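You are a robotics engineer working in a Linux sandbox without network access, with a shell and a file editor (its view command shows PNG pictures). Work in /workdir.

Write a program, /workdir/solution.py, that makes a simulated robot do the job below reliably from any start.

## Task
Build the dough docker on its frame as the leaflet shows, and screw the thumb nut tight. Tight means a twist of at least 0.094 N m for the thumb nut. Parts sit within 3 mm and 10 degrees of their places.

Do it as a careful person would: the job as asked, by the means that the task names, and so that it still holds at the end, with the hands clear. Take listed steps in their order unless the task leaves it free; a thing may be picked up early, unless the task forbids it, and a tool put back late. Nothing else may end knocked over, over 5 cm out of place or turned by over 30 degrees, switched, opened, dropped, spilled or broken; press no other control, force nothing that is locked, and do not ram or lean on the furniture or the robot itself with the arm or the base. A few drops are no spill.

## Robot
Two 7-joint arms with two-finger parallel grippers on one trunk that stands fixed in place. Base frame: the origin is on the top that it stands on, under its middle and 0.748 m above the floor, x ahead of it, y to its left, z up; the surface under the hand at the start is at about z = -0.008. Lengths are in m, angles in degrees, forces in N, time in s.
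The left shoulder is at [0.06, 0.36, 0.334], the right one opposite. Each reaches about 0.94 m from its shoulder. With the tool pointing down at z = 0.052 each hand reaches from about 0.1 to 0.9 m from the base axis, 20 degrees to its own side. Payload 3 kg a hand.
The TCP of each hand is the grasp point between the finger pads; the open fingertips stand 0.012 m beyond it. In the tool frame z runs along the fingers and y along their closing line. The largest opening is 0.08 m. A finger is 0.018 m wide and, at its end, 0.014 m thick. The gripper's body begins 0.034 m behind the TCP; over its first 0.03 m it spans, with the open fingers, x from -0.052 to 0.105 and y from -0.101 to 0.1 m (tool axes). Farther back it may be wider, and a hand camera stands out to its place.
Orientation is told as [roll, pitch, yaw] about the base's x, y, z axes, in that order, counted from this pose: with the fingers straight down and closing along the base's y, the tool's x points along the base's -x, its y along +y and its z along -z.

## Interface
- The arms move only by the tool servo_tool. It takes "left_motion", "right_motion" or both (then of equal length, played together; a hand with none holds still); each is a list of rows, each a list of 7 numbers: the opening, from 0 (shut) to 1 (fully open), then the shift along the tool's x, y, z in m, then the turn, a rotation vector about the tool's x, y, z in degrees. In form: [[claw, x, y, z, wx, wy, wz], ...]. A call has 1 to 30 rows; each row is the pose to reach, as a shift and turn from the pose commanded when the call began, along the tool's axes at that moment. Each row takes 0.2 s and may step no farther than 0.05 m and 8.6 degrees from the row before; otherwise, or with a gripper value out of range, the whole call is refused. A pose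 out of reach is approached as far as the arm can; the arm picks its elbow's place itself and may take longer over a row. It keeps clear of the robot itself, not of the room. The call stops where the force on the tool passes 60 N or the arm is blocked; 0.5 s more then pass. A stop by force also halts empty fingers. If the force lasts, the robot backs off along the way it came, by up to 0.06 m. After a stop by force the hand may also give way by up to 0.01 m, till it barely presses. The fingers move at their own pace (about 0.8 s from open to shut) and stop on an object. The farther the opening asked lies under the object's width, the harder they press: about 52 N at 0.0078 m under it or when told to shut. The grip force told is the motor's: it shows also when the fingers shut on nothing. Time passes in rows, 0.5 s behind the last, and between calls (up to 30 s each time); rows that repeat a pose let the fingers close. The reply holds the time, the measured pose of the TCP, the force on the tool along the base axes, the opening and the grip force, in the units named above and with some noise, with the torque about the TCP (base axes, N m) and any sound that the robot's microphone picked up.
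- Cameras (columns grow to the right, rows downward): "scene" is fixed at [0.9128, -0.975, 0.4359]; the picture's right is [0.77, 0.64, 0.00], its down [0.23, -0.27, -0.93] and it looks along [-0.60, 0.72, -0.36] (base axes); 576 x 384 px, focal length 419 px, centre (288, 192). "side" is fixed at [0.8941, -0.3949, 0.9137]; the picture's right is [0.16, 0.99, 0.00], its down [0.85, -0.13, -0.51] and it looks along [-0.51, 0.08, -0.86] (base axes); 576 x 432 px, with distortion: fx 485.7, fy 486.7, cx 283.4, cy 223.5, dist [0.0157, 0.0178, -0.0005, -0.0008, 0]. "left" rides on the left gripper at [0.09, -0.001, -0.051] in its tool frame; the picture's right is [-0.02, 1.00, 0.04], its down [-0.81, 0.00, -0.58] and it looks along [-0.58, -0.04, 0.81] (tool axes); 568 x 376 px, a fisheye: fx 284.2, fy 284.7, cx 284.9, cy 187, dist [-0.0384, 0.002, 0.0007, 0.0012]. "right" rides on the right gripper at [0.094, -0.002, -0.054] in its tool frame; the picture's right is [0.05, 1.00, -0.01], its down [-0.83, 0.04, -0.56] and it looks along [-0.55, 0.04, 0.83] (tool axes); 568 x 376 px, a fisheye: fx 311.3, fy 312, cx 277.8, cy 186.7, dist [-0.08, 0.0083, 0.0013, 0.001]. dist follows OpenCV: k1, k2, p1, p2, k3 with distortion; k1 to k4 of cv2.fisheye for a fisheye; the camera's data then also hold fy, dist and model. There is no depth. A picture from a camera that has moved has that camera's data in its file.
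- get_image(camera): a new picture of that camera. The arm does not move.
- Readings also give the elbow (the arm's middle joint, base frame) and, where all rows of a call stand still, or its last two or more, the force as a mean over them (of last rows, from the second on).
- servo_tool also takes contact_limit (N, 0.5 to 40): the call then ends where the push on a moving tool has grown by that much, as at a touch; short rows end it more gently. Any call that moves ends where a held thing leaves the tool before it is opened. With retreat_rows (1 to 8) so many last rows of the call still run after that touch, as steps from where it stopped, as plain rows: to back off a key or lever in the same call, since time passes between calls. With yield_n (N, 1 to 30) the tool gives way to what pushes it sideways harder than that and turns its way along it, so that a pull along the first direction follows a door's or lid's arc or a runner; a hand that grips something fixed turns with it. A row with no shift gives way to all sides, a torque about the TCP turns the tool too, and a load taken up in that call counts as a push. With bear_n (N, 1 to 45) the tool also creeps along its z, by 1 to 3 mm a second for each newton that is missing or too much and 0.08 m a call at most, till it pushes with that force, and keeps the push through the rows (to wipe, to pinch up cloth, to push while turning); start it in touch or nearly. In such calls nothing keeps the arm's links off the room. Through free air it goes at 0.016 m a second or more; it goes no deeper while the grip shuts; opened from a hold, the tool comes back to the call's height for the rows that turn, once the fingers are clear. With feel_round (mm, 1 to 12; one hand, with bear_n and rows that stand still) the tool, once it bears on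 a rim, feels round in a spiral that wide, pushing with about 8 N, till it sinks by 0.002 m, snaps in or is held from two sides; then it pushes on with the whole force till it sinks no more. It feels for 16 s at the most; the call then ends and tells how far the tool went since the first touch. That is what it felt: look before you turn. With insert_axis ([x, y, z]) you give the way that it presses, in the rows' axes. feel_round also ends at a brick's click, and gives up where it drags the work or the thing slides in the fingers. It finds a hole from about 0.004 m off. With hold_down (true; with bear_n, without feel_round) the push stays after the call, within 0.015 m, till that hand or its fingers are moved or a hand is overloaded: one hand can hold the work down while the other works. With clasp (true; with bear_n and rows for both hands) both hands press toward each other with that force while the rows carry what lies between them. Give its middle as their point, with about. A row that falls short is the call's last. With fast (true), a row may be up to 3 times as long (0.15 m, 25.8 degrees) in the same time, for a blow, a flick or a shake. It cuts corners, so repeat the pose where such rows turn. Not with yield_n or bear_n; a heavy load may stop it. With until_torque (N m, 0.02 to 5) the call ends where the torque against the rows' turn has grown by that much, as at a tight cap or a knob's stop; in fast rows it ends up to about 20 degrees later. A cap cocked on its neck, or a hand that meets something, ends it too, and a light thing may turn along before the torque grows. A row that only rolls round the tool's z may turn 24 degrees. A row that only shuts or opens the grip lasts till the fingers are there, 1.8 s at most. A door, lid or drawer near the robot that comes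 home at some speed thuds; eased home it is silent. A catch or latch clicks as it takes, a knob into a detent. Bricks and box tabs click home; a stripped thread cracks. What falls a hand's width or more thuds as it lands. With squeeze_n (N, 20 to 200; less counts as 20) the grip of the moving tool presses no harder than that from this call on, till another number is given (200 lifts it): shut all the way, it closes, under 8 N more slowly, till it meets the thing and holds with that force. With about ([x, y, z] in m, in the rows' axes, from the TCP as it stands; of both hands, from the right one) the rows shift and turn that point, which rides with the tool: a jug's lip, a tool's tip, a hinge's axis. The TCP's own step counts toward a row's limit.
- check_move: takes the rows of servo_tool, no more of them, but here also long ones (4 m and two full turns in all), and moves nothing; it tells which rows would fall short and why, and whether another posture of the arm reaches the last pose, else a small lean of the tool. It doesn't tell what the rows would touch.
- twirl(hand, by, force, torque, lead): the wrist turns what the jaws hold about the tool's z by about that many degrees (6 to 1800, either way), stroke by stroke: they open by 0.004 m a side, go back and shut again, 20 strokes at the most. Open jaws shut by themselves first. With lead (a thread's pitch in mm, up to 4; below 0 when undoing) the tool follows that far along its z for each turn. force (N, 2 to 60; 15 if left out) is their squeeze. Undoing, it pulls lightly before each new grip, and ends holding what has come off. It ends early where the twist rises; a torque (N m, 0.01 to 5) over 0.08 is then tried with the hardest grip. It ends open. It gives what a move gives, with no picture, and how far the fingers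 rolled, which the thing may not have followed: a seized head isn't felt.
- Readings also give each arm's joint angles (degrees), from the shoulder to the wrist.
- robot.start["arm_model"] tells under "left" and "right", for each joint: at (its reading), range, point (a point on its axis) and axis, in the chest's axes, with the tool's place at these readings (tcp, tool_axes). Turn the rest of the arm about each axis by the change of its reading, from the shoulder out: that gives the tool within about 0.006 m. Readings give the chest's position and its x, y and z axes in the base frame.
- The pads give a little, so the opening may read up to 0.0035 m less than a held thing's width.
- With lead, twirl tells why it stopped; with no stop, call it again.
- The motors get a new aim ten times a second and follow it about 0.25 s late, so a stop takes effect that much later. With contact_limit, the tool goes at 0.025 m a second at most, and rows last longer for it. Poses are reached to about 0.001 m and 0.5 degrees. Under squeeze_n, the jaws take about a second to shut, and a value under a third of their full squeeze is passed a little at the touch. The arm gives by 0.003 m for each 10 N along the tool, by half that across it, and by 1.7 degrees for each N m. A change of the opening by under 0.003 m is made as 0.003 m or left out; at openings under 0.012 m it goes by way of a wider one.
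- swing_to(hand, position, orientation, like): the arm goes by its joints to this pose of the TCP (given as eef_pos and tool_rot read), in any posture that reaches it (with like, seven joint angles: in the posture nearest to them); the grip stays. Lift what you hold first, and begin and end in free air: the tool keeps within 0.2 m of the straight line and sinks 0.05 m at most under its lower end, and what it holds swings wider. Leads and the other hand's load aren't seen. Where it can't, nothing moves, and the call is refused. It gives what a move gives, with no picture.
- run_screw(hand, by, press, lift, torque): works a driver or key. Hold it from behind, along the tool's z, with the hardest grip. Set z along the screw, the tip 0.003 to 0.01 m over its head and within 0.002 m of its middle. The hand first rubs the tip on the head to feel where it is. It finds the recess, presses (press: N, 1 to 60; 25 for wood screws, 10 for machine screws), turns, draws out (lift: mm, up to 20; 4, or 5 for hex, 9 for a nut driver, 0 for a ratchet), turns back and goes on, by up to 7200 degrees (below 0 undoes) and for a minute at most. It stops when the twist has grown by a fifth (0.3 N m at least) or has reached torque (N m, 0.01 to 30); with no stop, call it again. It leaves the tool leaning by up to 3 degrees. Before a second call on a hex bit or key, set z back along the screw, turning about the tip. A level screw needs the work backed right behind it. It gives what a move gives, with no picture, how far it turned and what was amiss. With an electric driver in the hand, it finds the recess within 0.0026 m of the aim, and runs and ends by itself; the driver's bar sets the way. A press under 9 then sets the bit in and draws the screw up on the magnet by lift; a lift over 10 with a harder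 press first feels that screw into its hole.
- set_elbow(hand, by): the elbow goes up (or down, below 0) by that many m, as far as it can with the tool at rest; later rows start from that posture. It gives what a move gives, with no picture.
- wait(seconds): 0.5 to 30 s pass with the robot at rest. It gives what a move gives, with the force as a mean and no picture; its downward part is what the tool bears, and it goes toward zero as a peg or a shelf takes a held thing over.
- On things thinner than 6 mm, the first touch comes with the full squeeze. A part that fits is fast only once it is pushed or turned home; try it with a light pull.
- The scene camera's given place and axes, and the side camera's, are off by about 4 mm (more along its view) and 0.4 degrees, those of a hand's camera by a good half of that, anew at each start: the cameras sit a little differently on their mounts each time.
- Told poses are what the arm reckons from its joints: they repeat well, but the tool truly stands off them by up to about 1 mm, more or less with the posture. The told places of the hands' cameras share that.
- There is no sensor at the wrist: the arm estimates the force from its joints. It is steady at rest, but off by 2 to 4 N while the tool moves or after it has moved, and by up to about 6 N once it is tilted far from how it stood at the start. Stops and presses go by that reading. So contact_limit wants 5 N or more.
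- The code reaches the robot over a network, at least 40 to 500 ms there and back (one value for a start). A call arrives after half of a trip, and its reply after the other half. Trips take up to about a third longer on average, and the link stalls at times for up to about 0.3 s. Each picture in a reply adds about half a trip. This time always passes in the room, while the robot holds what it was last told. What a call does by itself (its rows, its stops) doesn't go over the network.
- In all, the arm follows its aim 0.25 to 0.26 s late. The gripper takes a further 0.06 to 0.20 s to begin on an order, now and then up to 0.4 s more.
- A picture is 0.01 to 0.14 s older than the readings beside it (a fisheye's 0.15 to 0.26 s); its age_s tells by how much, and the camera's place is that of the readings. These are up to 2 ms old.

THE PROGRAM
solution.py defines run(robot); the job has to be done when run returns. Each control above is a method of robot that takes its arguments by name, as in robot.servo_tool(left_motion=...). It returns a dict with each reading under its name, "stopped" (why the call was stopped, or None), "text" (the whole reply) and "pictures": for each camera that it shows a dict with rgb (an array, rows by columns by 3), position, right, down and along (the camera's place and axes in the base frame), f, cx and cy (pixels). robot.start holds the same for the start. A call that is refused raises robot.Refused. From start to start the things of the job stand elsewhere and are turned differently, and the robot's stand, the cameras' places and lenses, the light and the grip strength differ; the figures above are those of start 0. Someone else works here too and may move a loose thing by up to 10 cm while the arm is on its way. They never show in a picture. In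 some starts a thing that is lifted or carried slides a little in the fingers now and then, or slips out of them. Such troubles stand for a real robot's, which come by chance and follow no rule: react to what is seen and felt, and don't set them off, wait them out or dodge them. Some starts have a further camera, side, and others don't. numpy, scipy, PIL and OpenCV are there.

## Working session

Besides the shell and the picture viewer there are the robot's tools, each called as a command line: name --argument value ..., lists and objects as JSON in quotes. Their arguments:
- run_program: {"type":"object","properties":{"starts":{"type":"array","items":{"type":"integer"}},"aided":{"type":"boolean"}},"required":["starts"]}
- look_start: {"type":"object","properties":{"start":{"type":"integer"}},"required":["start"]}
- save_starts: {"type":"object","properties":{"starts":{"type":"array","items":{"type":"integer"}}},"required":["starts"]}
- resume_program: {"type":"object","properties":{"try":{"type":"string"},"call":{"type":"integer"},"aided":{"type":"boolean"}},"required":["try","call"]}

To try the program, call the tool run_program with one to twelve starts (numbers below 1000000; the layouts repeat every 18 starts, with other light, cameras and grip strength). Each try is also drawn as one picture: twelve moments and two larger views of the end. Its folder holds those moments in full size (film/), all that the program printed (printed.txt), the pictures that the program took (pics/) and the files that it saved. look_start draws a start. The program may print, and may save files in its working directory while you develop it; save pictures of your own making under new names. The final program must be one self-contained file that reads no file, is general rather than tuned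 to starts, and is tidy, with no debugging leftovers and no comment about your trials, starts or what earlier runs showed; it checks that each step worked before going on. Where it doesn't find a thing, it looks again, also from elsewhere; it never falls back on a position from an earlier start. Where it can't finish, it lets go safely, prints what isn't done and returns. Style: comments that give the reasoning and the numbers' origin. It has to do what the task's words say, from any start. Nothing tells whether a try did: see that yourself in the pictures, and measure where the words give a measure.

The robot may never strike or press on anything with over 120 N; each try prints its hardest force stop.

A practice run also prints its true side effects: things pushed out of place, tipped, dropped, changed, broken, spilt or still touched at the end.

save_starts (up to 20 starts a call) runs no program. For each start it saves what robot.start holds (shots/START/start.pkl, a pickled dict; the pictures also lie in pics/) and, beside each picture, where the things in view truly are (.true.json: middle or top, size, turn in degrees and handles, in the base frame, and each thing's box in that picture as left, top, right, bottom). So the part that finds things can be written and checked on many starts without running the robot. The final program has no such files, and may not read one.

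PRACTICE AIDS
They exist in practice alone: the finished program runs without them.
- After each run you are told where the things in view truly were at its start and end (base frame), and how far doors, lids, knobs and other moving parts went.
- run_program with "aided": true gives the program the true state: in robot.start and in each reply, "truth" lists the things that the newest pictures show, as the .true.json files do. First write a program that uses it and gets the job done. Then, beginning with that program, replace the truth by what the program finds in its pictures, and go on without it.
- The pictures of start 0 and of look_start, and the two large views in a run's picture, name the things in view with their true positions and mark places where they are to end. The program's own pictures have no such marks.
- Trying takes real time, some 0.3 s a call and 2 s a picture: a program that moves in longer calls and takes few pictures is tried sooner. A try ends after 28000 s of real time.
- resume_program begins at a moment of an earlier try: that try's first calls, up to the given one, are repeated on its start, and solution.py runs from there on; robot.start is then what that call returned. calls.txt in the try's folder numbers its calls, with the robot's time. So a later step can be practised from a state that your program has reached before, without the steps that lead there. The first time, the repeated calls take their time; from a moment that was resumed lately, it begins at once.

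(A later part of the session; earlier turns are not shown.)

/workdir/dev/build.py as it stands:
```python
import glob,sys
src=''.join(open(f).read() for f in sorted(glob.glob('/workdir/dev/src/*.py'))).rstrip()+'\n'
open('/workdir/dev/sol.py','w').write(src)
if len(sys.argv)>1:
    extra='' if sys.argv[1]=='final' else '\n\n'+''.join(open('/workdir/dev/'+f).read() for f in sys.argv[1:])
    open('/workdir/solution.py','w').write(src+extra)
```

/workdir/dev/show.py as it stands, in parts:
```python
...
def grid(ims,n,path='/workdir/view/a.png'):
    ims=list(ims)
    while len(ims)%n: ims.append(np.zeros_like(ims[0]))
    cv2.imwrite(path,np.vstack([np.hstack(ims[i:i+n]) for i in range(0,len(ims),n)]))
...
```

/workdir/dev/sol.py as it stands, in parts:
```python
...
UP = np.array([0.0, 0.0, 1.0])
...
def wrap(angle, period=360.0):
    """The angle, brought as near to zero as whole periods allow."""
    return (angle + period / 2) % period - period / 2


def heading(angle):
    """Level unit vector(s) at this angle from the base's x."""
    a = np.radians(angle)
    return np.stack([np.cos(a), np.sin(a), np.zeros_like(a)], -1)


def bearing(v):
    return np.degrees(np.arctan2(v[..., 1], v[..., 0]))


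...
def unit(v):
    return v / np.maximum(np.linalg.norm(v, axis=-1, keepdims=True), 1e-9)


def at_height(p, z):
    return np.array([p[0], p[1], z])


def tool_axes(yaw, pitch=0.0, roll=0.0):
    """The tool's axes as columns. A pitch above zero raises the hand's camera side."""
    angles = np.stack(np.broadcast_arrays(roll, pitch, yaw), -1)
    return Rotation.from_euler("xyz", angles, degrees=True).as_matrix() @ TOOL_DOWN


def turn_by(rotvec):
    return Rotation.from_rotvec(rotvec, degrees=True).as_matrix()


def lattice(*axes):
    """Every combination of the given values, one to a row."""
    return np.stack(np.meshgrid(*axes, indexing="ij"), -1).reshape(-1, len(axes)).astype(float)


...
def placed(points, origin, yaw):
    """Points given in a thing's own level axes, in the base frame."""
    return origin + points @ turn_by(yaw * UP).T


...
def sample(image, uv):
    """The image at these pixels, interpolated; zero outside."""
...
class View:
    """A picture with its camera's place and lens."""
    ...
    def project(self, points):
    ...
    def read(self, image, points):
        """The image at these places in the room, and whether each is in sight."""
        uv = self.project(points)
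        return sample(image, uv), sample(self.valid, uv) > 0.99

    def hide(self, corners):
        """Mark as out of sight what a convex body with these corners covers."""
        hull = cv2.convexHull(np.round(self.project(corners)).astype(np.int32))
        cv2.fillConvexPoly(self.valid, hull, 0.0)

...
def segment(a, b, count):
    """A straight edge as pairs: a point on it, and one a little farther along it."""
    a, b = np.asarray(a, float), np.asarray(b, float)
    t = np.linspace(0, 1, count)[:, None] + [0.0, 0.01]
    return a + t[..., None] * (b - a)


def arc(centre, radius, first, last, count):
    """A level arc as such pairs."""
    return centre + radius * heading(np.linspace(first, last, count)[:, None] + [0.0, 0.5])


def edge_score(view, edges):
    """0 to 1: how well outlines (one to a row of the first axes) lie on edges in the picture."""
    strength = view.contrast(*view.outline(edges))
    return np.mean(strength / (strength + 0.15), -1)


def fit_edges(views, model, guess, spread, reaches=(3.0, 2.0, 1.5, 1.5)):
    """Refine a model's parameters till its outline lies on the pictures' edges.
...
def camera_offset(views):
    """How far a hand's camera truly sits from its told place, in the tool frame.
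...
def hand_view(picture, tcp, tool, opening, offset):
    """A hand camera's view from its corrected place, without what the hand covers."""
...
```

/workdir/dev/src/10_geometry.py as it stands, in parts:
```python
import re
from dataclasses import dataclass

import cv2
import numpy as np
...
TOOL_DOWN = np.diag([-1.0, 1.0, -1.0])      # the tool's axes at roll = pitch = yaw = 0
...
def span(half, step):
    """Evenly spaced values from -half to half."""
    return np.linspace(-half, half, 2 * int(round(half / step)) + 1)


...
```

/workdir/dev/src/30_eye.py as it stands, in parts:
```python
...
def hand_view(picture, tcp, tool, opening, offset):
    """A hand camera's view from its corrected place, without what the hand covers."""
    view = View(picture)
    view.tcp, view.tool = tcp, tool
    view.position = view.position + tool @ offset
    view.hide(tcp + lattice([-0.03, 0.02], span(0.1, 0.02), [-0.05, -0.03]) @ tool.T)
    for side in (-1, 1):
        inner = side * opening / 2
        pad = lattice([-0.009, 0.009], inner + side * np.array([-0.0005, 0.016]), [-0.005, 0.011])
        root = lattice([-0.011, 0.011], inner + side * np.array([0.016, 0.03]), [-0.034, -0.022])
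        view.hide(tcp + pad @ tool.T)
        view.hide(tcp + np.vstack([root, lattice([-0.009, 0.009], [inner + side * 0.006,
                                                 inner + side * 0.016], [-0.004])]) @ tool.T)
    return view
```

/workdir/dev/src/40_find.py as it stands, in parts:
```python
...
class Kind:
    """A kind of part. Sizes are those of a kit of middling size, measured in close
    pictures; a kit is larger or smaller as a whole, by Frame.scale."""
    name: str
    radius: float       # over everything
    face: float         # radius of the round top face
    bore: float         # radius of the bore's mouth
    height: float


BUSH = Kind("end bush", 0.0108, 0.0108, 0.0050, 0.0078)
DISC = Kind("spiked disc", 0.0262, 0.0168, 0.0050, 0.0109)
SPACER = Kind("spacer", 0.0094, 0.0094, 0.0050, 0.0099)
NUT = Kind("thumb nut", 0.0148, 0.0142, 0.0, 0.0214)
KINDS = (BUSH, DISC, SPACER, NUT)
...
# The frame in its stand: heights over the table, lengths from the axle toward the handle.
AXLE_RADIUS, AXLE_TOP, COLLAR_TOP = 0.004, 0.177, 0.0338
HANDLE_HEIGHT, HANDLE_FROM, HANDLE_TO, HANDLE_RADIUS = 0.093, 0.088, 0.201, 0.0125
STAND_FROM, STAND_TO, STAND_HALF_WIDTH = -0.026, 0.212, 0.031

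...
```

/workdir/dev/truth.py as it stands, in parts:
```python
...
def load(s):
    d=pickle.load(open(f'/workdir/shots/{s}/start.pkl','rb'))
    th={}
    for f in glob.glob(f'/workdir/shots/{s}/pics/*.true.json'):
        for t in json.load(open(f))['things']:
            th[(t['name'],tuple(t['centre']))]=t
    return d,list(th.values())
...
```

View /workdir/view/a.png

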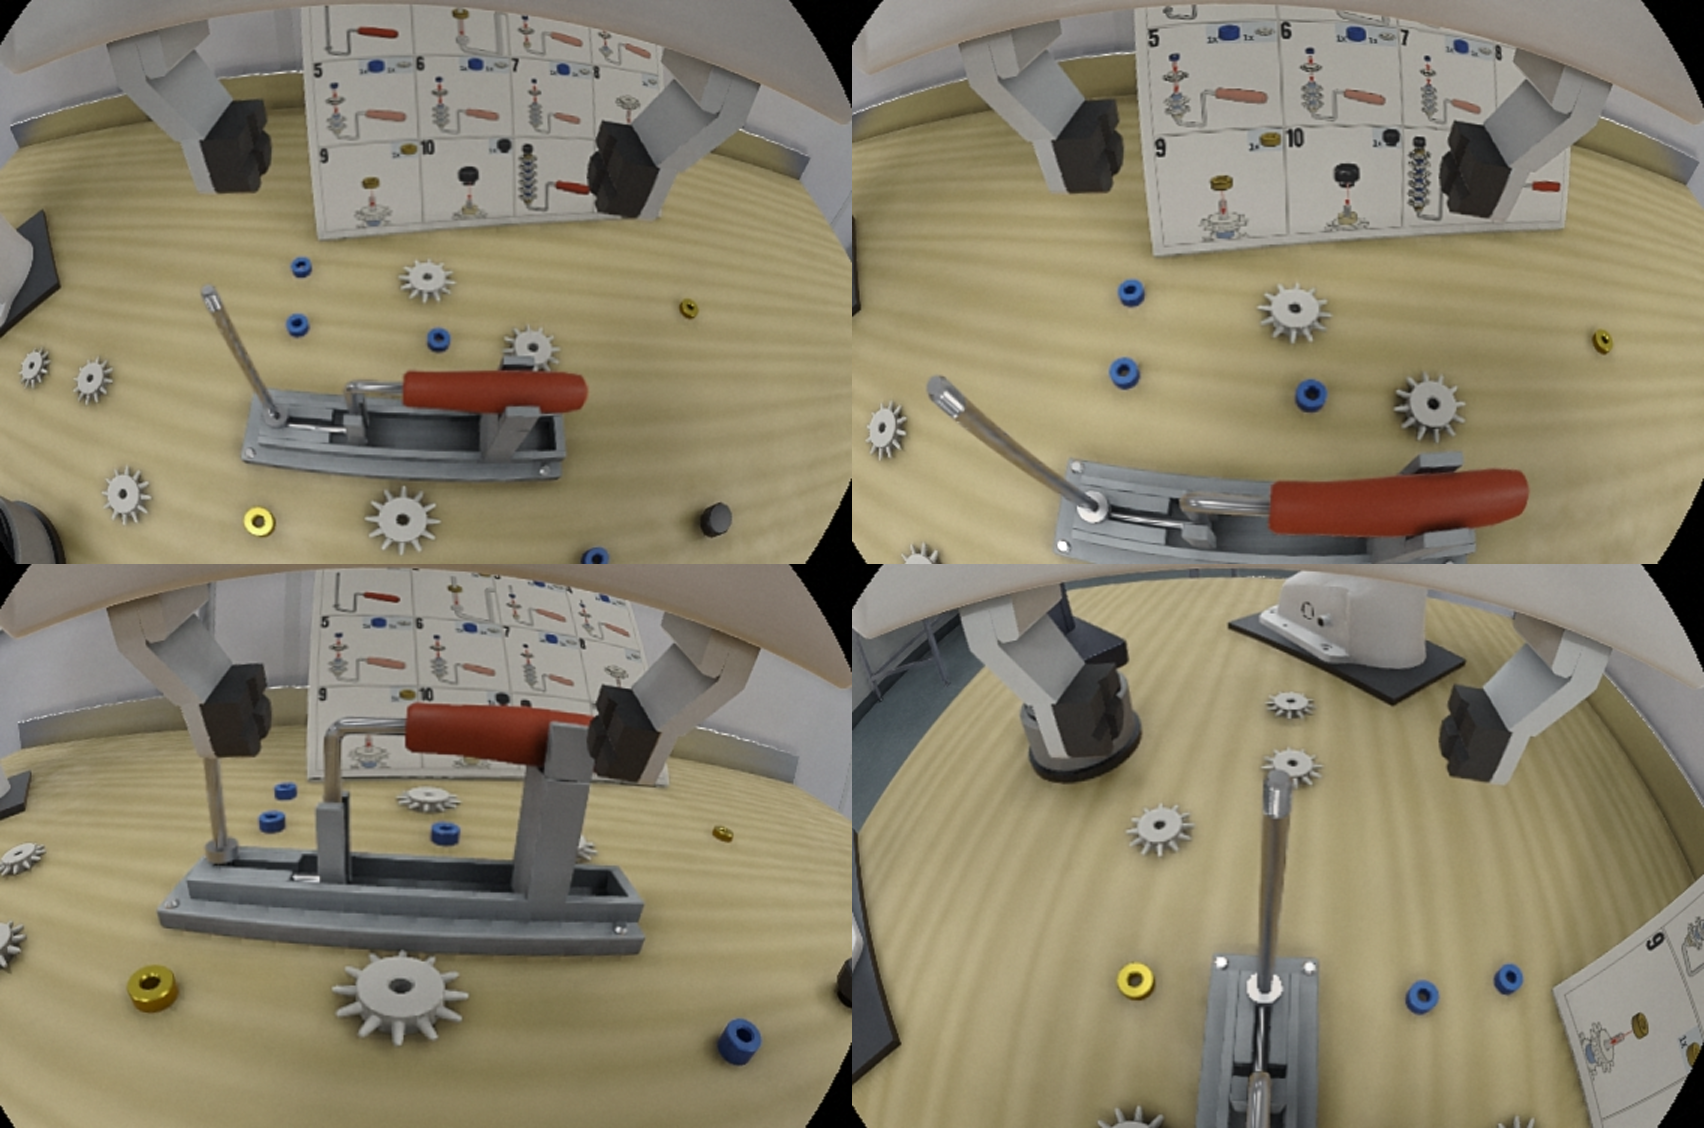

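```bash
cd /workdir/dev; cat > close.py <<'E'
from sol import *; from truth import *; from show import grid
import pickle
np.set_printoptions(precision=2,suppress=True,linewidth=170)
def shots(run):
    s=pickle.load(open(f'../runs/{run}/shots.pkl','rb'))
    for p in s: p['R']=tool_axes(*p['rot'][::-1]); p['tcp']=np.array(p['tcp'])
    return s
S5,S6,S7=[shots(f'00{i}_start10') for i in(5,6,7)]
raw=[View(p) for p in S6[:8]]
for v,p in zip(raw,S6): v.tcp,v.tool=p['tcp'],p['R']
off=camera_offset(raw)
def V(p,w=.08):
    v=hand_view(p,p['tcp'],p['R'],w,off); v.rgb=p['rgb']; return v
def draw(v,edges,f=3,size=(150,120),c=None):
    uv=v.project(edges[:,0]); c=(uv.min(0)+uv.max(0))/2 if c is None else c
    M=np.array([[f,0,f*(size[0]/2-c[0])],[0,f,f*(size[1]/2-c[1])]])
    im=cv2.warpAffine(v.rgb[:,:,::-1].copy(),M,(int(size[0]*f),int(size[1]*f)),flags=cv2.INTER_CUBIC)
    ok=sample(v.valid,uv)>.99
    for q,o in zip(uv@M[:,:2].T+M[:,2],ok): cv2.circle(im,tuple(np.round(q).astype(int)),1,(0,255,0) if o else (0,0,255),-1)
    return cv2.rotate(im,cv2.ROTATE_180)
E
cat > src/45_outlines.py <<'E'
# ---------------------------------------------------------------------------
# Outlines of the kit's pieces, each in its own axes, for a camera at `eye`
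# ---------------------------------------------------------------------------

def rod_edges(eye, a, b, radius, count):
    """The two sides of a round rod."""
    a, b = np.asarray(a, float), np.asarray(b, float)
    aside = np.cross(unit(b - a), eye - a)
    nearer = min(radius / max(np.linalg.norm(aside), 1e-9), 1.0)
    front = nearer * np.cross(unit(aside), unit(b - a))
    offsets = [radius * (front + side * np.sqrt(1 - nearer ** 2) * unit(aside)) for side in (-1, 1)]
    return np.concatenate([segment(a + offset, b + offset, count) for offset in offsets])


E
python3 build.py; cat > f1.py <<'E'
from close import *
d,th=load(10); k=[t for t in th if t['name']=='docker frame'][0]['size'][0]/.2105; print(k,off*1e3)
views=[V(S6[i]) for i in (0,1,2,3,5,6,7,8)]+[V(S5[17])]
def model(x,v):
    o=x[:3]; R=turn_by(x[3]*UP); eye=(v.position-o)@R/k
    a,b,w,h,hz,hr,top,ar=x[4:]
    e=[segment([a,s*w,h],[b,s*w,h],30) for s in(-1,1)]+[segment([u,-w,h],[u,w,h],12) for u in(a,b)]
    e+=[segment([a,np.sign(eye[1])*w,0],[b,np.sign(eye[1])*w,0],30)]
    e+=[rod_edges(eye,[.11,0,hz],[.185,0,hz],hr,14),rod_edges(eye,[0,0,.04],[0,0,.16],ar,25)]
    n=bearing(eye); e+=[arc(top*UP,.00315,n+130,n+230,8)]
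    return o+k*np.concatenate(e)@R.T
x,f=fit_edges(views,model,[.285,-.0455,-.009,-47,-.026,.212,.031,.008,.093,.0125,.177,.004],[.002]*3+[1]+[.002]*8,(5,4,3,2,2,1.5))
print(x*1e3,f)
def boxe(lo,hi):
    c=lattice(*zip(lo,hi)); return np.concatenate([segment(a,b,8) for a in c for b in c if (a!=b).sum()==1 and a.sum()<b.sum()])
ex=np.concatenate([boxe((-.018,-.018,.008),(.204,.018,.02)),boxe((.054,-.009,.02),(.066,.009,.06)),boxe((.15,-.021,.08),(.17,.021,.105))])
ims=[draw(v,np.concatenate([model(x,v),placed(k*ex,x[:3],x[3])]),2,(400,240)) for v in (views[0],views[7],views[6],views[8])]
grid(ims,2)
E
python3 f1.py
```

```text
0.9501187648456058 [-1.41  4.45  2.  ]
[   285.3     -45.39     -8.7  -47055.9     -28.94    209.96     31.15      9.78     92.19     12.23    174.98      3.68] 0.4089961647987366
```

View /workdir/view/a.png

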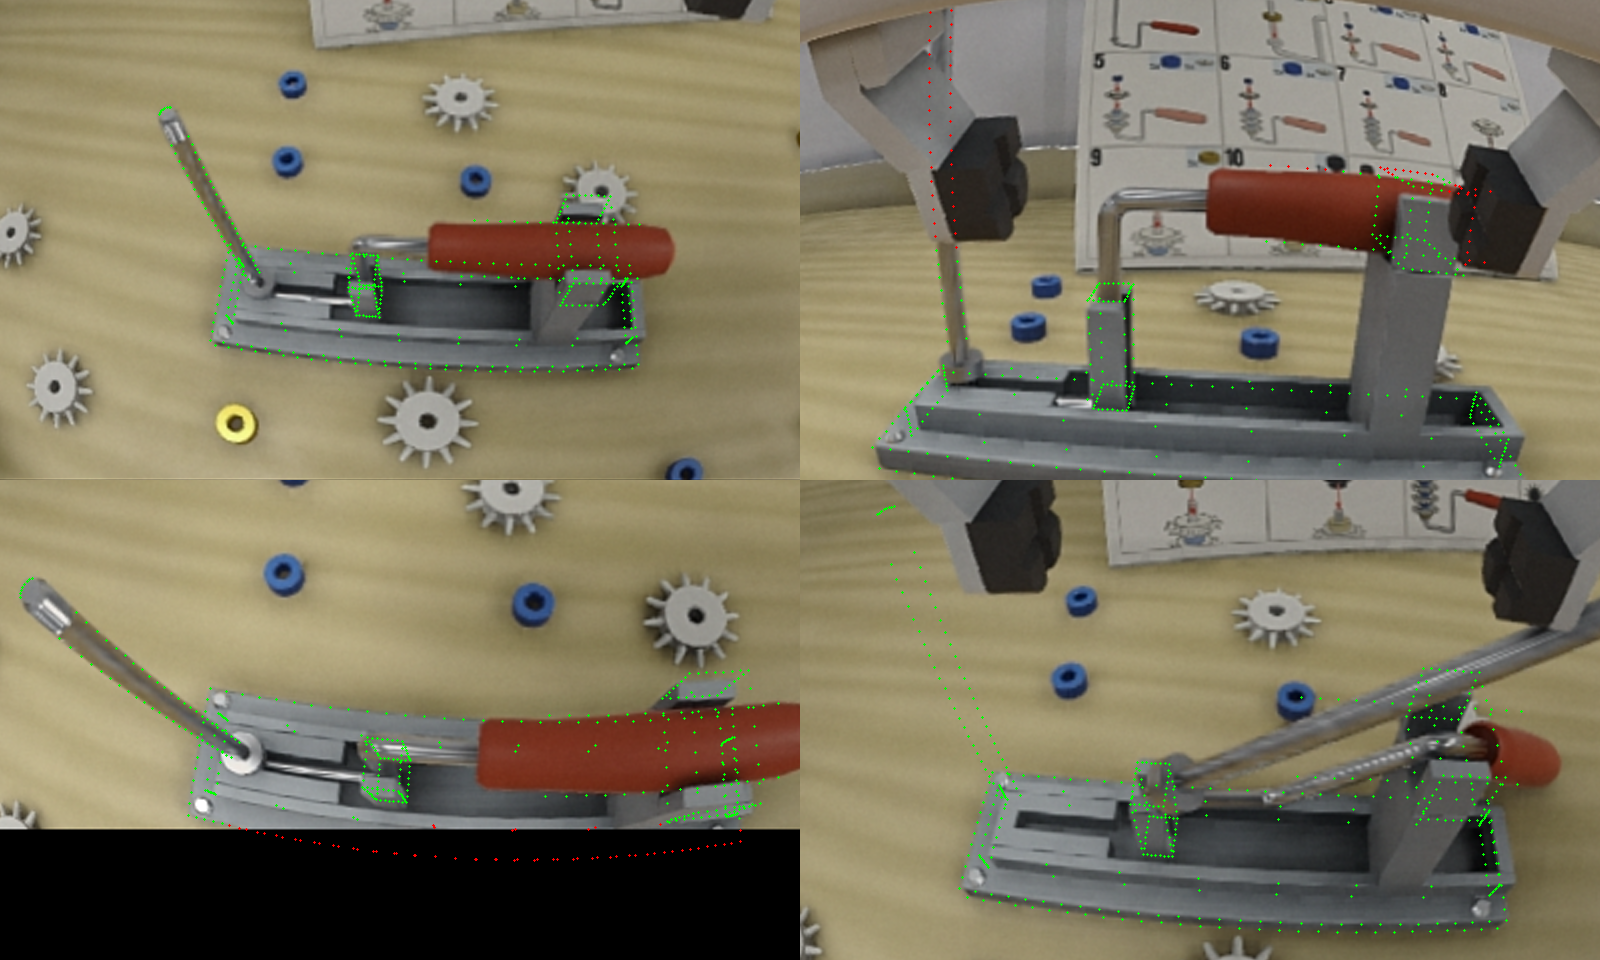

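```bash
cd /workdir/dev; cat > f1.py <<'E'
from close import *
d,th=load(10); k=[t for t in th if t['name']=='docker frame'][0]['size'][0]/.2105; print(k,off*1e3)
views=[V(S6[i]) for i in (0,1,2,3,5,6,7,8)]
def model(x,v):
    o=x[:3]; R=turn_by(x[3]*UP); eye=(v.position-o)@R/k
    a,b,w,h,hz,hr,top,ar,ra,rw,rh,c0,c1,cw,ch=x[7:]
    sg=np.sign(eye[1])
    e=[segment([a,s*w,h],[b if s==sg else .05,s*w,h],30) for s in(-1,1)]+[segment([a,-w,h],[a,w,h],12)]
    if abs(eye[1])>.05: e+=[segment([a,sg*w,0],[b,sg*w,0],30),segment([b,sg*w,h],[b,sg*.02,h],6),segment([ra,sg*rw,rh],[b,sg*rw,rh],30),segment([b,-rw,rh],[b,rw,rh],8),segment([ra,-rw,rh],[ra,rw,rh],8)]
    for s in(-1,1): e+=[segment([c0,s*cw,ch],[c1,s*cw,ch],8)]
    e+=[segment([c,sg*cw,.085],[c,sg*cw,ch],8) for c in(c0,c1)]
    e+=[rod_edges(eye,[.125,0,hz],[.185,0,hz],hr,14),rod_edges(eye,[0,0,.04],[0,0,.16],ar,25)]
    n=bearing(eye); e+=[arc(top*UP,.00315,n+130,n+230,8)]
    P=o+k*np.concatenate(e)@R.T
    return v.tcp+(P-v.tcp)@turn_by(v.tool@x[4:7]).T
x,f=fit_edges(views,model,[.285,-.0455,-.009,-47,0,0,0,-.029,.212,.031,.009,.092,.0125,.176,.004,-.018,.018,.021,.153,.173,.019,.102],[.002]*3+[1,.4,.4,.4]+[.002]*15,(5,4,3,2,2,1.5,1.5))
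print(x*1e3,f)
ims=[draw(v,model(x,v),2,(400,240)) for v in (views[0],views[7],views[6],views[4])]
grid(ims,2)
E
python3 f1.py
```

```text
0.9501187648456058 [-1.41  4.45  2.  ]
[   284.74    -45.2      -8.97 -46708.91    153.36    -13.96    367.12    -28.85    210.83     31.19      9.9      91.97     12.56    175.        3.81    -18.19
     19.59     22.39    146.47    167.31     19.52    101.95] 0.5364975929260254
```

View /workdir/view/a.png

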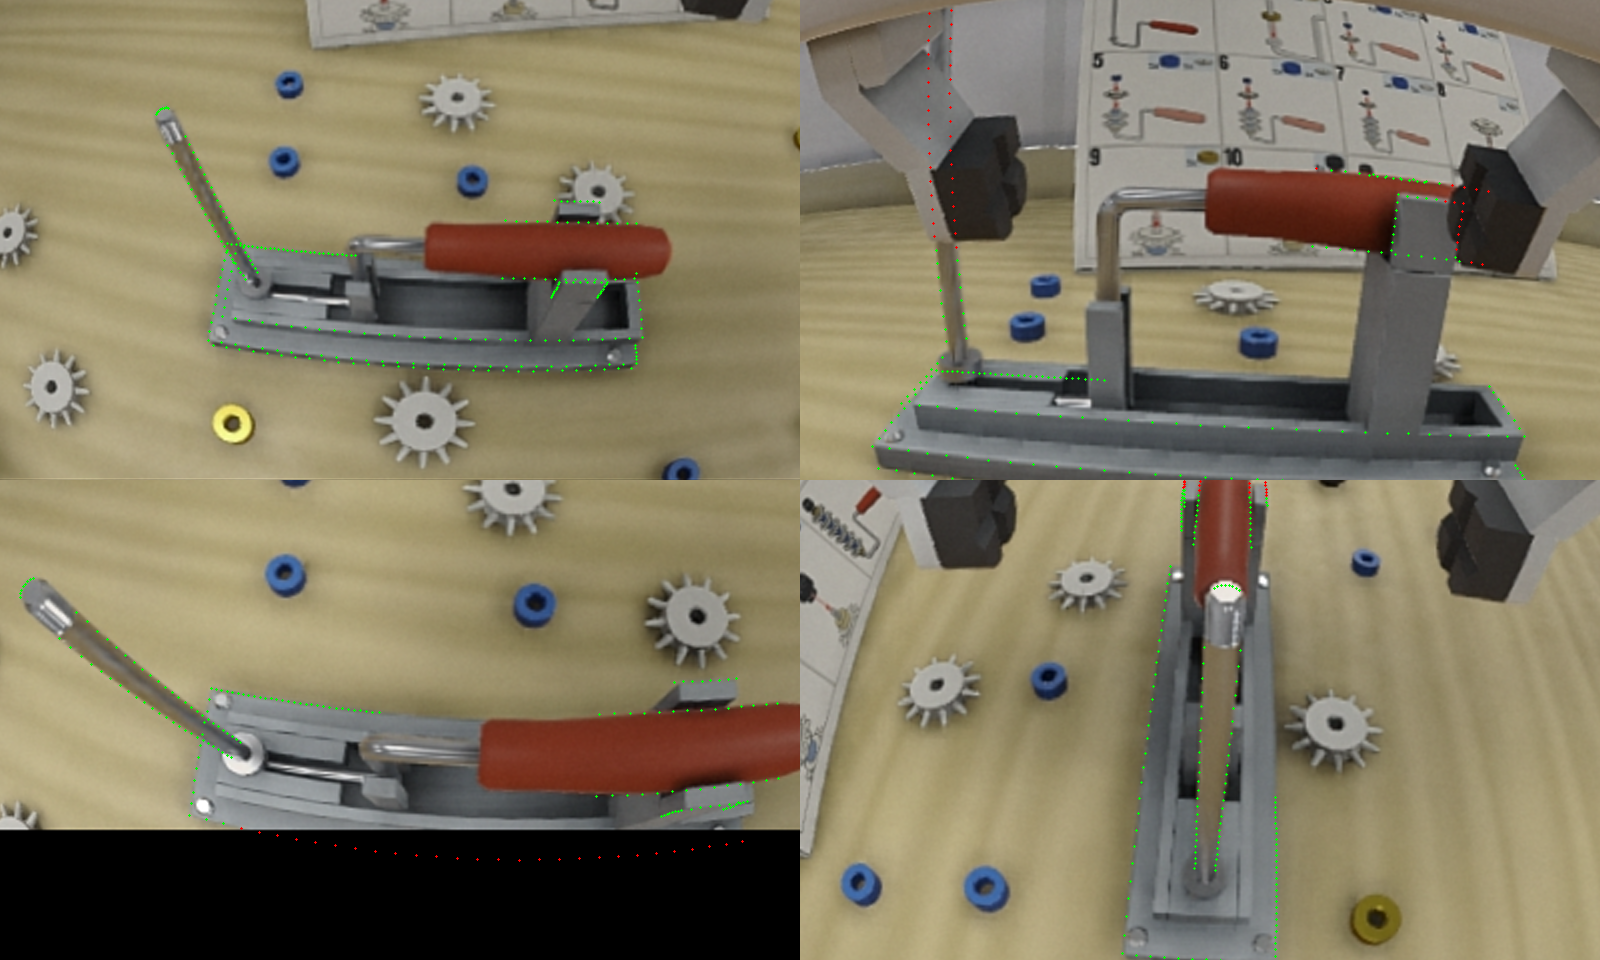

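```bash
cd /workdir/dev; cat > f2.py <<'E'
from close import *
d,th=load(10); k=.95; z=-.009
def drum(eye,r,z0,z1,c):
    n=bearing(eye); h=np.degrees(np.arccos(min(r/np.hypot(*eye[:2]),1)))
    return [arc(z1*UP,r-c,n+h+10,n+350-h,24),arc(z0*UP,r,n-h,n+h,24),rod_edges(eye,(z0+.001)*UP,(z1-c-.001)*UP,r,5)]
def ring(x,v):
    eye=(v.position-at_height(x,z))/k; n=bearing(eye)
    return at_height(x,z)+k*np.concatenate(drum(eye,x[2],x[5],x[3],x[6])+[arc(x[3]*UP,x[4],n-75,n+75,10),arc(x[3]*UP,x[7],n-70,n+70,16)])
def nut(x,v):
    eye=(v.position-at_height(x,z))/k
    return at_height(x,z)+k*np.concatenate(drum(eye,x[2],x[4],x[3],x[5]))
def disc(x,v):
    eye=(v.position-at_height(x,z))/k; n=bearing(eye); r,h,bore,ph,r0,r1,zs,R=x[2:]
    e=[arc(h*UP,r,0,350,36),arc(h*UP,bore,n-75,n+75,10)]
    for a in ph+np.arange(0,360,30):
        if abs(wrap(a-ph+PH-n))>115: continue
        o=heading(a); p0,p1=.0185*o+zs*UP,.025*o+zs*UP; s=unit(np.cross(o,eye-p0))
        e+=[segment(p0+g*r0*s,p1+g*r1*s,4) for g in(-1,1)]+[segment(R*o+zs*UP-.0003*s,R*o+zs*UP+.0003*s,2)]
    return at_height(x,z)+k*np.concatenate(e)
ims=[]
for vs,m,g,sp in (([V(S5[i]) for i in(0,1,2)],ring,[.631,-.223,.0108,.0078,.005,0,0,.0108],[.002]*2+[.0005,.00005,.0005,.0005,.0005,.0005]),
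   ([V(S5[i]) for i in(3,4,5)],ring,[.37,-.274,.0094,.0099,.005,0,0,.0094],[.002]*2+[.0005,.00005,.0005,.0005,.0005,.0005]),
   ([V(S5[i]) for i in(6,7,8)],nut,[.453,-.346,.0143,.0214,.007,.0015],[.002]*2+[.0005,.00005,.001,.001]),
   ([V(S7[2],.047)],disc,[.46,-.018,.0168,.0109,.005,10,.0024,.0013,.00545,.0262],[.002]*2+[.0005,.00005,.0005,3,.0005,.0005,.0001,.0005])):
    PH=10
    x,f=fit_edges(vs,m,g,sp,(5,4,3,2,1.5,1.5)); print(x*1e3,f)
    ims+=[draw(v,m(x,v),2.6) for v in (vs[0],vs[-1])]
grid(ims,4)
print([ (t['name'],t['centre'],t['yaw']) for t in th if t['name']=='spiked disc'])
E
python3 f2.py
```

```text
[ 631.03 -223.35   10.91    7.77    5.19   -0.34    0.16   11.53] 0.5767759680747986
[ 369.34 -274.34    9.47    9.85    4.55    0.35    0.1     9.84] 0.5402420163154602
[ 452.83 -346.29   14.12   21.39    6.63    1.88] 0.37251123785972595
[ 459.83  -17.73   17.19   10.89    5.2  9298.46    2.16    1.32    5.5    26.18] 0.47729021310806274
[('spiked disc', [0.161, 0.105, -0.004], -129.0), ('spiked disc', [0.096, 0.172, -0.004], 131.0), ('spiked disc', [0.144, -0.01, -0.004], 174.0), ('spiked disc', [0.47, -0.128, -0.004], -13.0), ('spiked disc', [0.46, -0.018, -0.004], 10.0), ('spiked disc', [0.302, -0.152, -0.004], 44.0)]
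```

View /workdir/view/a.png

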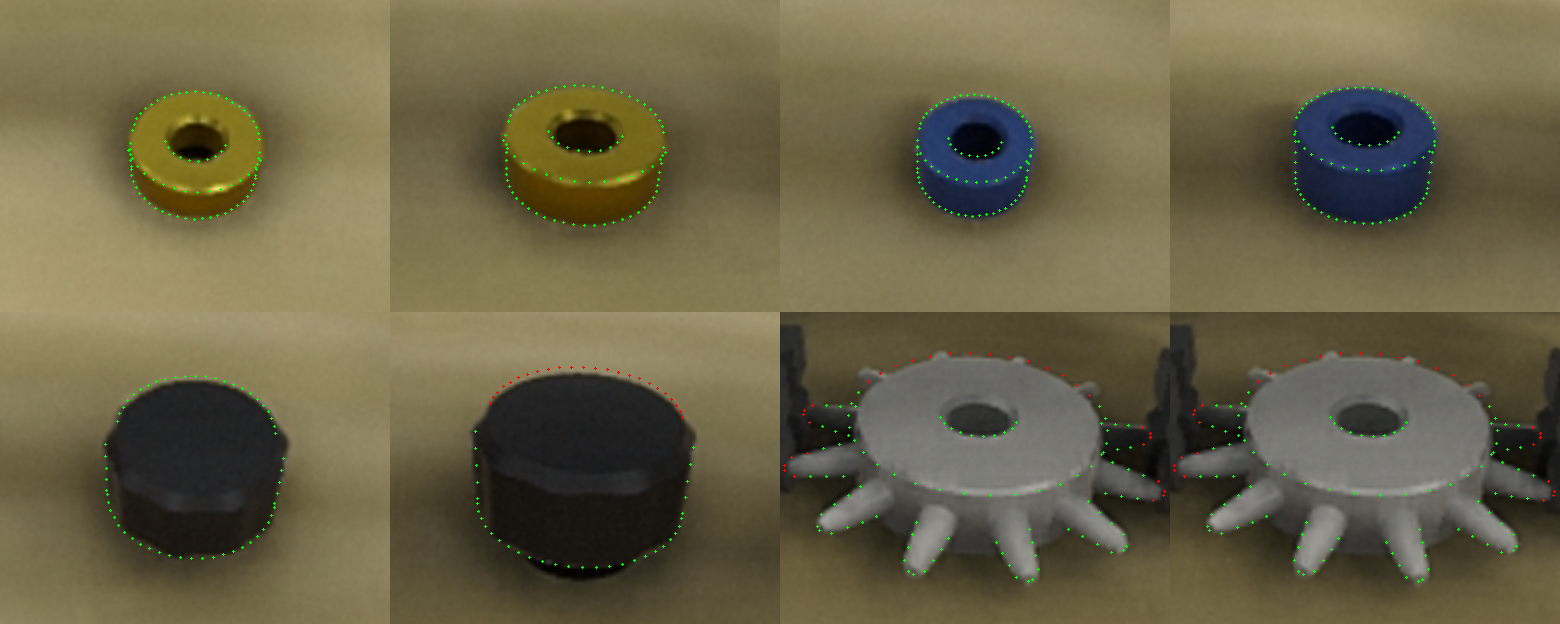

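```bash
cd /workdir/dev; python3 - <<'E'
def sub(f,a,b):
    s=open(f).read(); assert a in s,(f,a); open(f,'w').write(s.replace(a,b))
sub('src/30_eye.py','''    view.hide(tcp + lattice([-0.03, 0.02], span(0.1, 0.02), [-0.05, -0.03]) @ tool.T)
''','''    for y in np.arange(-0.1, 0.1, 0.02):        # the palm, in slices since the lens bends its edge
        view.hide(tcp + lattice([-0.02, 0.02], [y, y + 0.02], [-0.08, -0.033]) @ tool.T)
''')
sub('src/40_find.py','''BUSH = Kind("end bush", 0.0108, 0.0108, 0.0050, 0.0078)
DISC = Kind("spiked disc", 0.0262, 0.0168, 0.0050, 0.0109)
SPACER = Kind("spacer", 0.0094, 0.0094, 0.0050, 0.0099)
NUT = Kind("thumb nut", 0.0148, 0.0142, 0.0, 0.0214)''','''BUSH = Kind("end bush", 0.0109, 0.0109, 0.0051, 0.0078, 0.0216)
DISC = Kind("spiked disc", 0.0262, 0.0170, 0.0051, 0.0109, 0.0497)
SPACER = Kind("spacer", 0.0094, 0.0094, 0.0049, 0.0099, 0.0188)
NUT = Kind("thumb nut", 0.0148, 0.0142, 0.0, 0.0214, 0.0285)''')
sub('src/40_find.py','''    height: float

''','''    height: float
    gripped: float      # its width between the pads

''')
sub('src/40_find.py','''AXLE_RADIUS, AXLE_TOP, COLLAR_TOP = 0.004, 0.177, 0.0338
HANDLE_HEIGHT, HANDLE_FROM, HANDLE_TO, HANDLE_RADIUS = 0.093, 0.088, 0.201, 0.0125
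STAND_FROM, STAND_TO, STAND_HALF_WIDTH = -0.026, 0.212, 0.031''','''AXLE_RADIUS, AXLE_TOP, COLLAR_TOP = 0.0039, 0.176, 0.0338
HANDLE_HEIGHT, HANDLE_FROM, HANDLE_TO, HANDLE_RADIUS = 0.092, 0.088, 0.201, 0.0126
STAND_FROM, STAND_TO, STAND_HALF_WIDTH, STAND_HEIGHT = -0.029, 0.211, 0.0312, 0.010
RIM_FROM, RIM_HALF_WIDTH, RIM_HEIGHT = -0.018, 0.0196, 0.0224''')
E
cat >> src/45_outlines.py <<'E'
def drum_edges(eye, radius, bottom, top, chamfer=0.0):
    """What stands out of an upright cylinder: the top's far side, the foot's near side, two flanks."""
    near = bearing(eye)
    half = np.degrees(np.arccos(min(radius / np.hypot(*eye[:2]), 1.0)))
    return np.concatenate([arc(top * UP, radius - chamfer, near + half + 10, near + 350 - half, 28),
                           arc(bottom * UP, radius, near - half, near + half, 28),
                           rod_edges(eye, (bottom + 0.001) * UP, (top - chamfer - 0.001) * UP, radius, 5)])


def part_edges(kind, eye):
    if kind is NUT:     # its head, which stands on a narrower boss
        return drum_edges(eye, kind.face, 0.0066, kind.height, chamfer=0.002)
    near = bearing(eye)
    edges = [arc(kind.height * UP, kind.bore, near - 75, near + 75, 12)]
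    if kind is not DISC:
        return np.concatenate(edges + [drum_edges(eye, kind.face, 0.0, kind.height)])
    edges.append(arc(kind.height * UP, kind.face, 0, 350, 36))
    middle = kind.height / 2 * UP
    for out in heading(near - wrap(near, 30) + span(120, 30)):      # the hub hides the other spikes
        across = unit(np.cross(out, eye - middle))
        edges += [segment(middle + 0.0185 * out + side * 0.0022 * across,
                          middle + 0.025 * out + side * 0.0013 * across, 4) for side in (-1, 1)]
        point = middle + kind.radius * out
        edges.append(segment(point - 0.0003 * across, point + 0.0003 * across, 2))
    return np.concatenate(edges)


def tip_edges(eye, length):
    """So much of the axle as is bare, from its chamfered top down."""
    near = bearing(eye)
    return np.concatenate([arc(0 * UP, 0.0031, near + 125, near + 235, 14),
                           rod_edges(eye, -0.0015 * UP, -length * UP, AXLE_RADIUS, 24)])


def frame_edges(eye):
    """The stand's plate and rim, the handle and the axle."""
    near = np.sign(eye[1])
    plate, rim = near * STAND_HALF_WIDTH, near * RIM_HALF_WIDTH
    return np.concatenate([
        segment([STAND_FROM, plate, 0], [STAND_TO, plate, 0], 40),
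        segment([STAND_FROM, -plate, STAND_HEIGHT], [0.045, -plate, STAND_HEIGHT], 20),
        segment([STAND_FROM, -plate, STAND_HEIGHT], [STAND_FROM, plate, STAND_HEIGHT], 20),
        segment([STAND_TO, rim, STAND_HEIGHT], [STAND_TO, plate, STAND_HEIGHT], 6),
        segment([STAND_TO, -rim, RIM_HEIGHT], [STAND_TO, rim, RIM_HEIGHT], 14),
        rod_edges(eye, [0.12, 0, HANDLE_HEIGHT], [0.185, 0, HANDLE_HEIGHT], HANDLE_RADIUS, 15),
        AXLE_TOP * UP + tip_edges(eye - AXLE_TOP * UP, 0.13)])


@dataclass
class Fit:
    place: np.ndarray
    axes: np.ndarray
    scale: float
    share: float        # of its outline that was found


def trials(x=(0,), y=(0,), z=(0,), pitch=(0,), yaw=(0,), scale=(0,)):
    """Changes of a shape's place (m), turn (degrees) and size to be tried, along its own axes."""
    return lattice(x, y, z, [0], pitch, yaw, scale)


def fit_shape(views, edges_for, place, axes, scale, changes, shift, turn=(0, 0, 0), size=0.0, **options):
    """Lay a shape on the pictures: take the best of the changes, then refine it.
    shift, turn and size tell how far from there it may truly be."""
    edges = {view: edges_for((view.position - place) @ axes / scale) for view in views}

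    def model(x, view):
        turned = np.einsum("...ij,abj->...abi", turn_by(x[..., 3:6]), edges[view])
        return place + (x[..., None, None, :3] + (scale + x[..., None, None, 6:]) * turned) @ axes.T

    scores = [sum(edge_score(view, model(batch, view)) for view in views)
              for batch in np.array_split(changes, 1 + len(changes) // 1000)]
    spread = np.maximum([*shift, *turn, size], 1e-6)
    x, share = fit_edges(views, model, changes[np.hstack(scores).argmax()], spread, **options)
    return Fit(place + axes @ x[:3], axes @ turn_by(x[3:6]), scale + x[6], share)


E
python3 - <<'E'
def sub(f,a,b):
    s=open(f).read(); assert a in s,(f,a); open(f,'w').write(s.replace(a,b))
sub('/workdir/dev/src/10_geometry.py','import re\nfrom dataclasses import dataclass\n','from dataclasses import dataclass\nfrom functools import partial\n')
E
python3 build.py; cat > f3.py <<'E'
from close import *; import time
rng=np.random.default_rng(0); k=.95; z=-.009
for kind,ids,p in((BUSH,(0,2),(.631,-.223)),(SPACER,(3,5),(.37,-.274)),(NUT,(6,8),(.453,-.346))):
  for rep in range(2):
    vs=[V(S5[i]) for i in ids]; P=np.array([*p,z]); t0=time.time(); dz=rng.normal()*.002
    g=P+np.r_[rng.normal(size=2)*.001,dz]; k0=k+rng.normal()*.01
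    f=fit_shape(vs[:1],partial(part_edges,kind),g,np.eye(3),k0,trials(span(.005,.0005),span(.005,.0005)),(.002,.002,0),size=.02)
    ray=f.place-vs[0].position; ch=np.zeros((21,7)); ch[:,:3]=span(.005,.0005)[:,None]*ray/ray[2]
    f2=fit_shape(vs,partial(part_edges,kind),f.place,np.eye(3),k0,ch,(.002,.002,.002),size=.02)
    print(kind.name,(f.place-P)*1e3,round(f.scale,3),round(f.share,2),(f2.place-P)*1e3,round(f2.scale,3),round(f2.share,2),round(time.time()-t0,2))
for vs in ([V(S6[1]),V(S6[2])],[V(S5[12]),V(S5[13])],[V(S6[3]),V(S6[5])],[V(S6[3]),V(S6[6])]):
  for L in (.05,.011):
    P=np.array([.285,-.0455,.159]); t0=time.time()
    f=fit_shape(vs,partial(tip_edges,length=L),P+rng.normal(size=3)*.001,np.eye(3),k,trials(span(.004,.0005),span(.004,.0005),span(.003,.001)),(.001,.001,.001),(.3,.3,0))
    print(L,(f.place-P)*1e3,round(f.share,2),round(time.time()-t0,2))
for kind,p,w in((BUSH,S6[12],.0203),(BUSH,S6[13],.0203),(BUSH,S6[14],.0203),(DISC,S7[2],.047),(SPACER,S7[5],.0176)):
    v=V(p,w); A=v.tool@TOOL_DOWN@turn_by(15*UP*(kind is DISC)); P=v.tcp+v.tool@[0,0,.0135]; t0=time.time()
    f=fit_shape([v],partial(part_edges,kind),P,A,k,trials(span(.008,.0005),z=span(.004,.001),pitch=span(20,5)),(.002,.0005,.002),(1,5,3))
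    print(kind.name,(f.place-v.tcp)@v.tool*1e3,Rotation.from_matrix(A.T@f.axes).as_rotvec(degrees=True),round(f.share,2),round(time.time()-t0,2))
vs=[V(S6[i]) for i in (0,1,2)]
for rep in range(5):
    P=np.array([.285,-.0455,z]); t0=time.time(); g=P+rng.normal(size=3)*.003; A=turn_by((-47+rng.normal())*UP)
    fs=[fit_shape(vs,frame_edges,g,A,1.0,ch[None],(.004,.004,.004),(0,0,2),.03,reaches=(8,6,4,3,2,1.5)) for ch in trials(z=span(.006,.006),scale=span(.04,.04))]
    f=max(fs,key=lambda f:f.share)
    print((f.place-P)*1e3,bearing(f.axes[:,0]),f.scale,np.array([f.share for f in fs]),round(time.time()-t0,2))
E
python3 f3.py
```

```text
end bush [-0.03 -0.82  0.25] 0.944 0.84 [ 0.8   0.11 -1.18] 0.954 0.73 0.03
end bush [ 0.79 -0.1  -1.07] 0.956 0.83 [ 0.8   0.11 -1.19] 0.954 0.73 0.03
spacer [ 0.05 -0.11 -1.41] 0.955 0.85 [-1.55 -1.26  1.06] 0.927 0.79 0.03
spacer [ 2.05  1.6  -4.65] 0.984 0.84 [-1.56 -1.27  1.07] 0.926 0.8 0.03
thumb nut [ 0.69 -0.02 -1.09] 0.939 0.6 [ 0.38 -0.11 -0.73] 0.936 0.58 0.02
thumb nut [ 0.13 -0.47 -0.26] 0.932 0.57 [ 0.36 -0.14 -0.71] 0.936 0.58 0.02
0.05 [-0.41  0.1  -1.16] 0.53 0.11
0.011 [ 3.04  1.02 -3.05] 0.34 0.11
0.05 [-5.31  4.2   0.05] 0.13 0.11
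0.011 [-2.59 -3.54 -3.51] 0.23 0.11
0.05 [-0.14  0.11 -0.9 ] 0.8 0.11
0.011 [-0.17  0.12 -0.89] 0.69 0.11
0.05 [-0.28  0.09 -1.14] 0.74 0.11
0.011 [-0.3   0.05 -1.07] 0.61 0.11
end bush [-8.38  0.46 17.13] [-0.11 16.61  0.15] 0.39 0.09
end bush [-1.41  0.34 14.52] [-0.17  0.31  0.03] 0.63 0.09
end bush [-2.09 -0.05 15.33] [-0.17 -0.21  0.03] 0.65 0.09
spiked disc [-1.7   0.07 14.81] [ 0.31  1.27 -0.74] 0.51 0.16
spacer [-1.41  0.03 14.47] [ 0.28 -1.2   0.02] 0.57 0.09
[0.58 0.64 2.73] -46.88716240858587 0.9049428529000945 [0.48 0.45 0.34 0.45 0.34 0.28 0.35 0.31 0.23] 0.27
[0.58 0.63 2.82] -46.90110022772649 0.9044681420389925 [0.48 0.47 0.47 0.48 0.47 0.45 0.48 0.47 0.3 ] 0.26
[0.58 0.65 2.68] -46.89905375887576 0.904986911450007 [0.49 0.48 0.44 0.48 0.48 0.45 0.49 0.45 0.31] 0.26
[0.59 0.62 2.84] -46.9154634715599 0.903987186013025 [0.48 0.47 0.48 0.48 0.44 0.2  0.44 0.33 0.22] 0.26
[0.59 0.63 2.76] -46.890453232118375 0.9049150550909698 [0.49 0.45 0.34 0.45 0.34 0.3  0.34 0.31 0.22] 0.26
```

```bash
cd /workdir/dev; cat > f4.py <<'E'
from close import *; import time
k=.95; z=-.009; P=np.array([.285,-.0455,z]); A=turn_by(-47*UP)
def E(f,fn,v): return f.place+f.scale*fn((v.position-f.place)@f.axes/f.scale)@f.axes.T
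vs=[V(S6[i]) for i in (0,1,2)]
f=fit_shape(vs,frame_edges,P,A,.95,trials(),(.004,.004,.004),(0,0,2),.03); print(f)
ims=[draw(v,E(f,frame_edges,v),1.5,(360,300)) for v in vs]
T=Fit(np.array([.2848,-.0454,.158]),np.eye(3),k,0)
ims+=[draw(v,E(T,partial(tip_edges,length=.05),v),4.5,(120,100)) for v in (V(S6[1]),V(S5[12]),V(S5[13]))]
grid(ims,3)
E
python3 f4.py
```

```text
Fit(place=array([ 0.29, -0.05, -0.01]), axes=array([[ 0.68,  0.73, -0.  ],
       [-0.73,  0.68,  0.  ],
       [ 0.  ,  0.  ,  1.  ]]), scale=np.float64(0.9502410185522937), share=0.47280535101890564)
```

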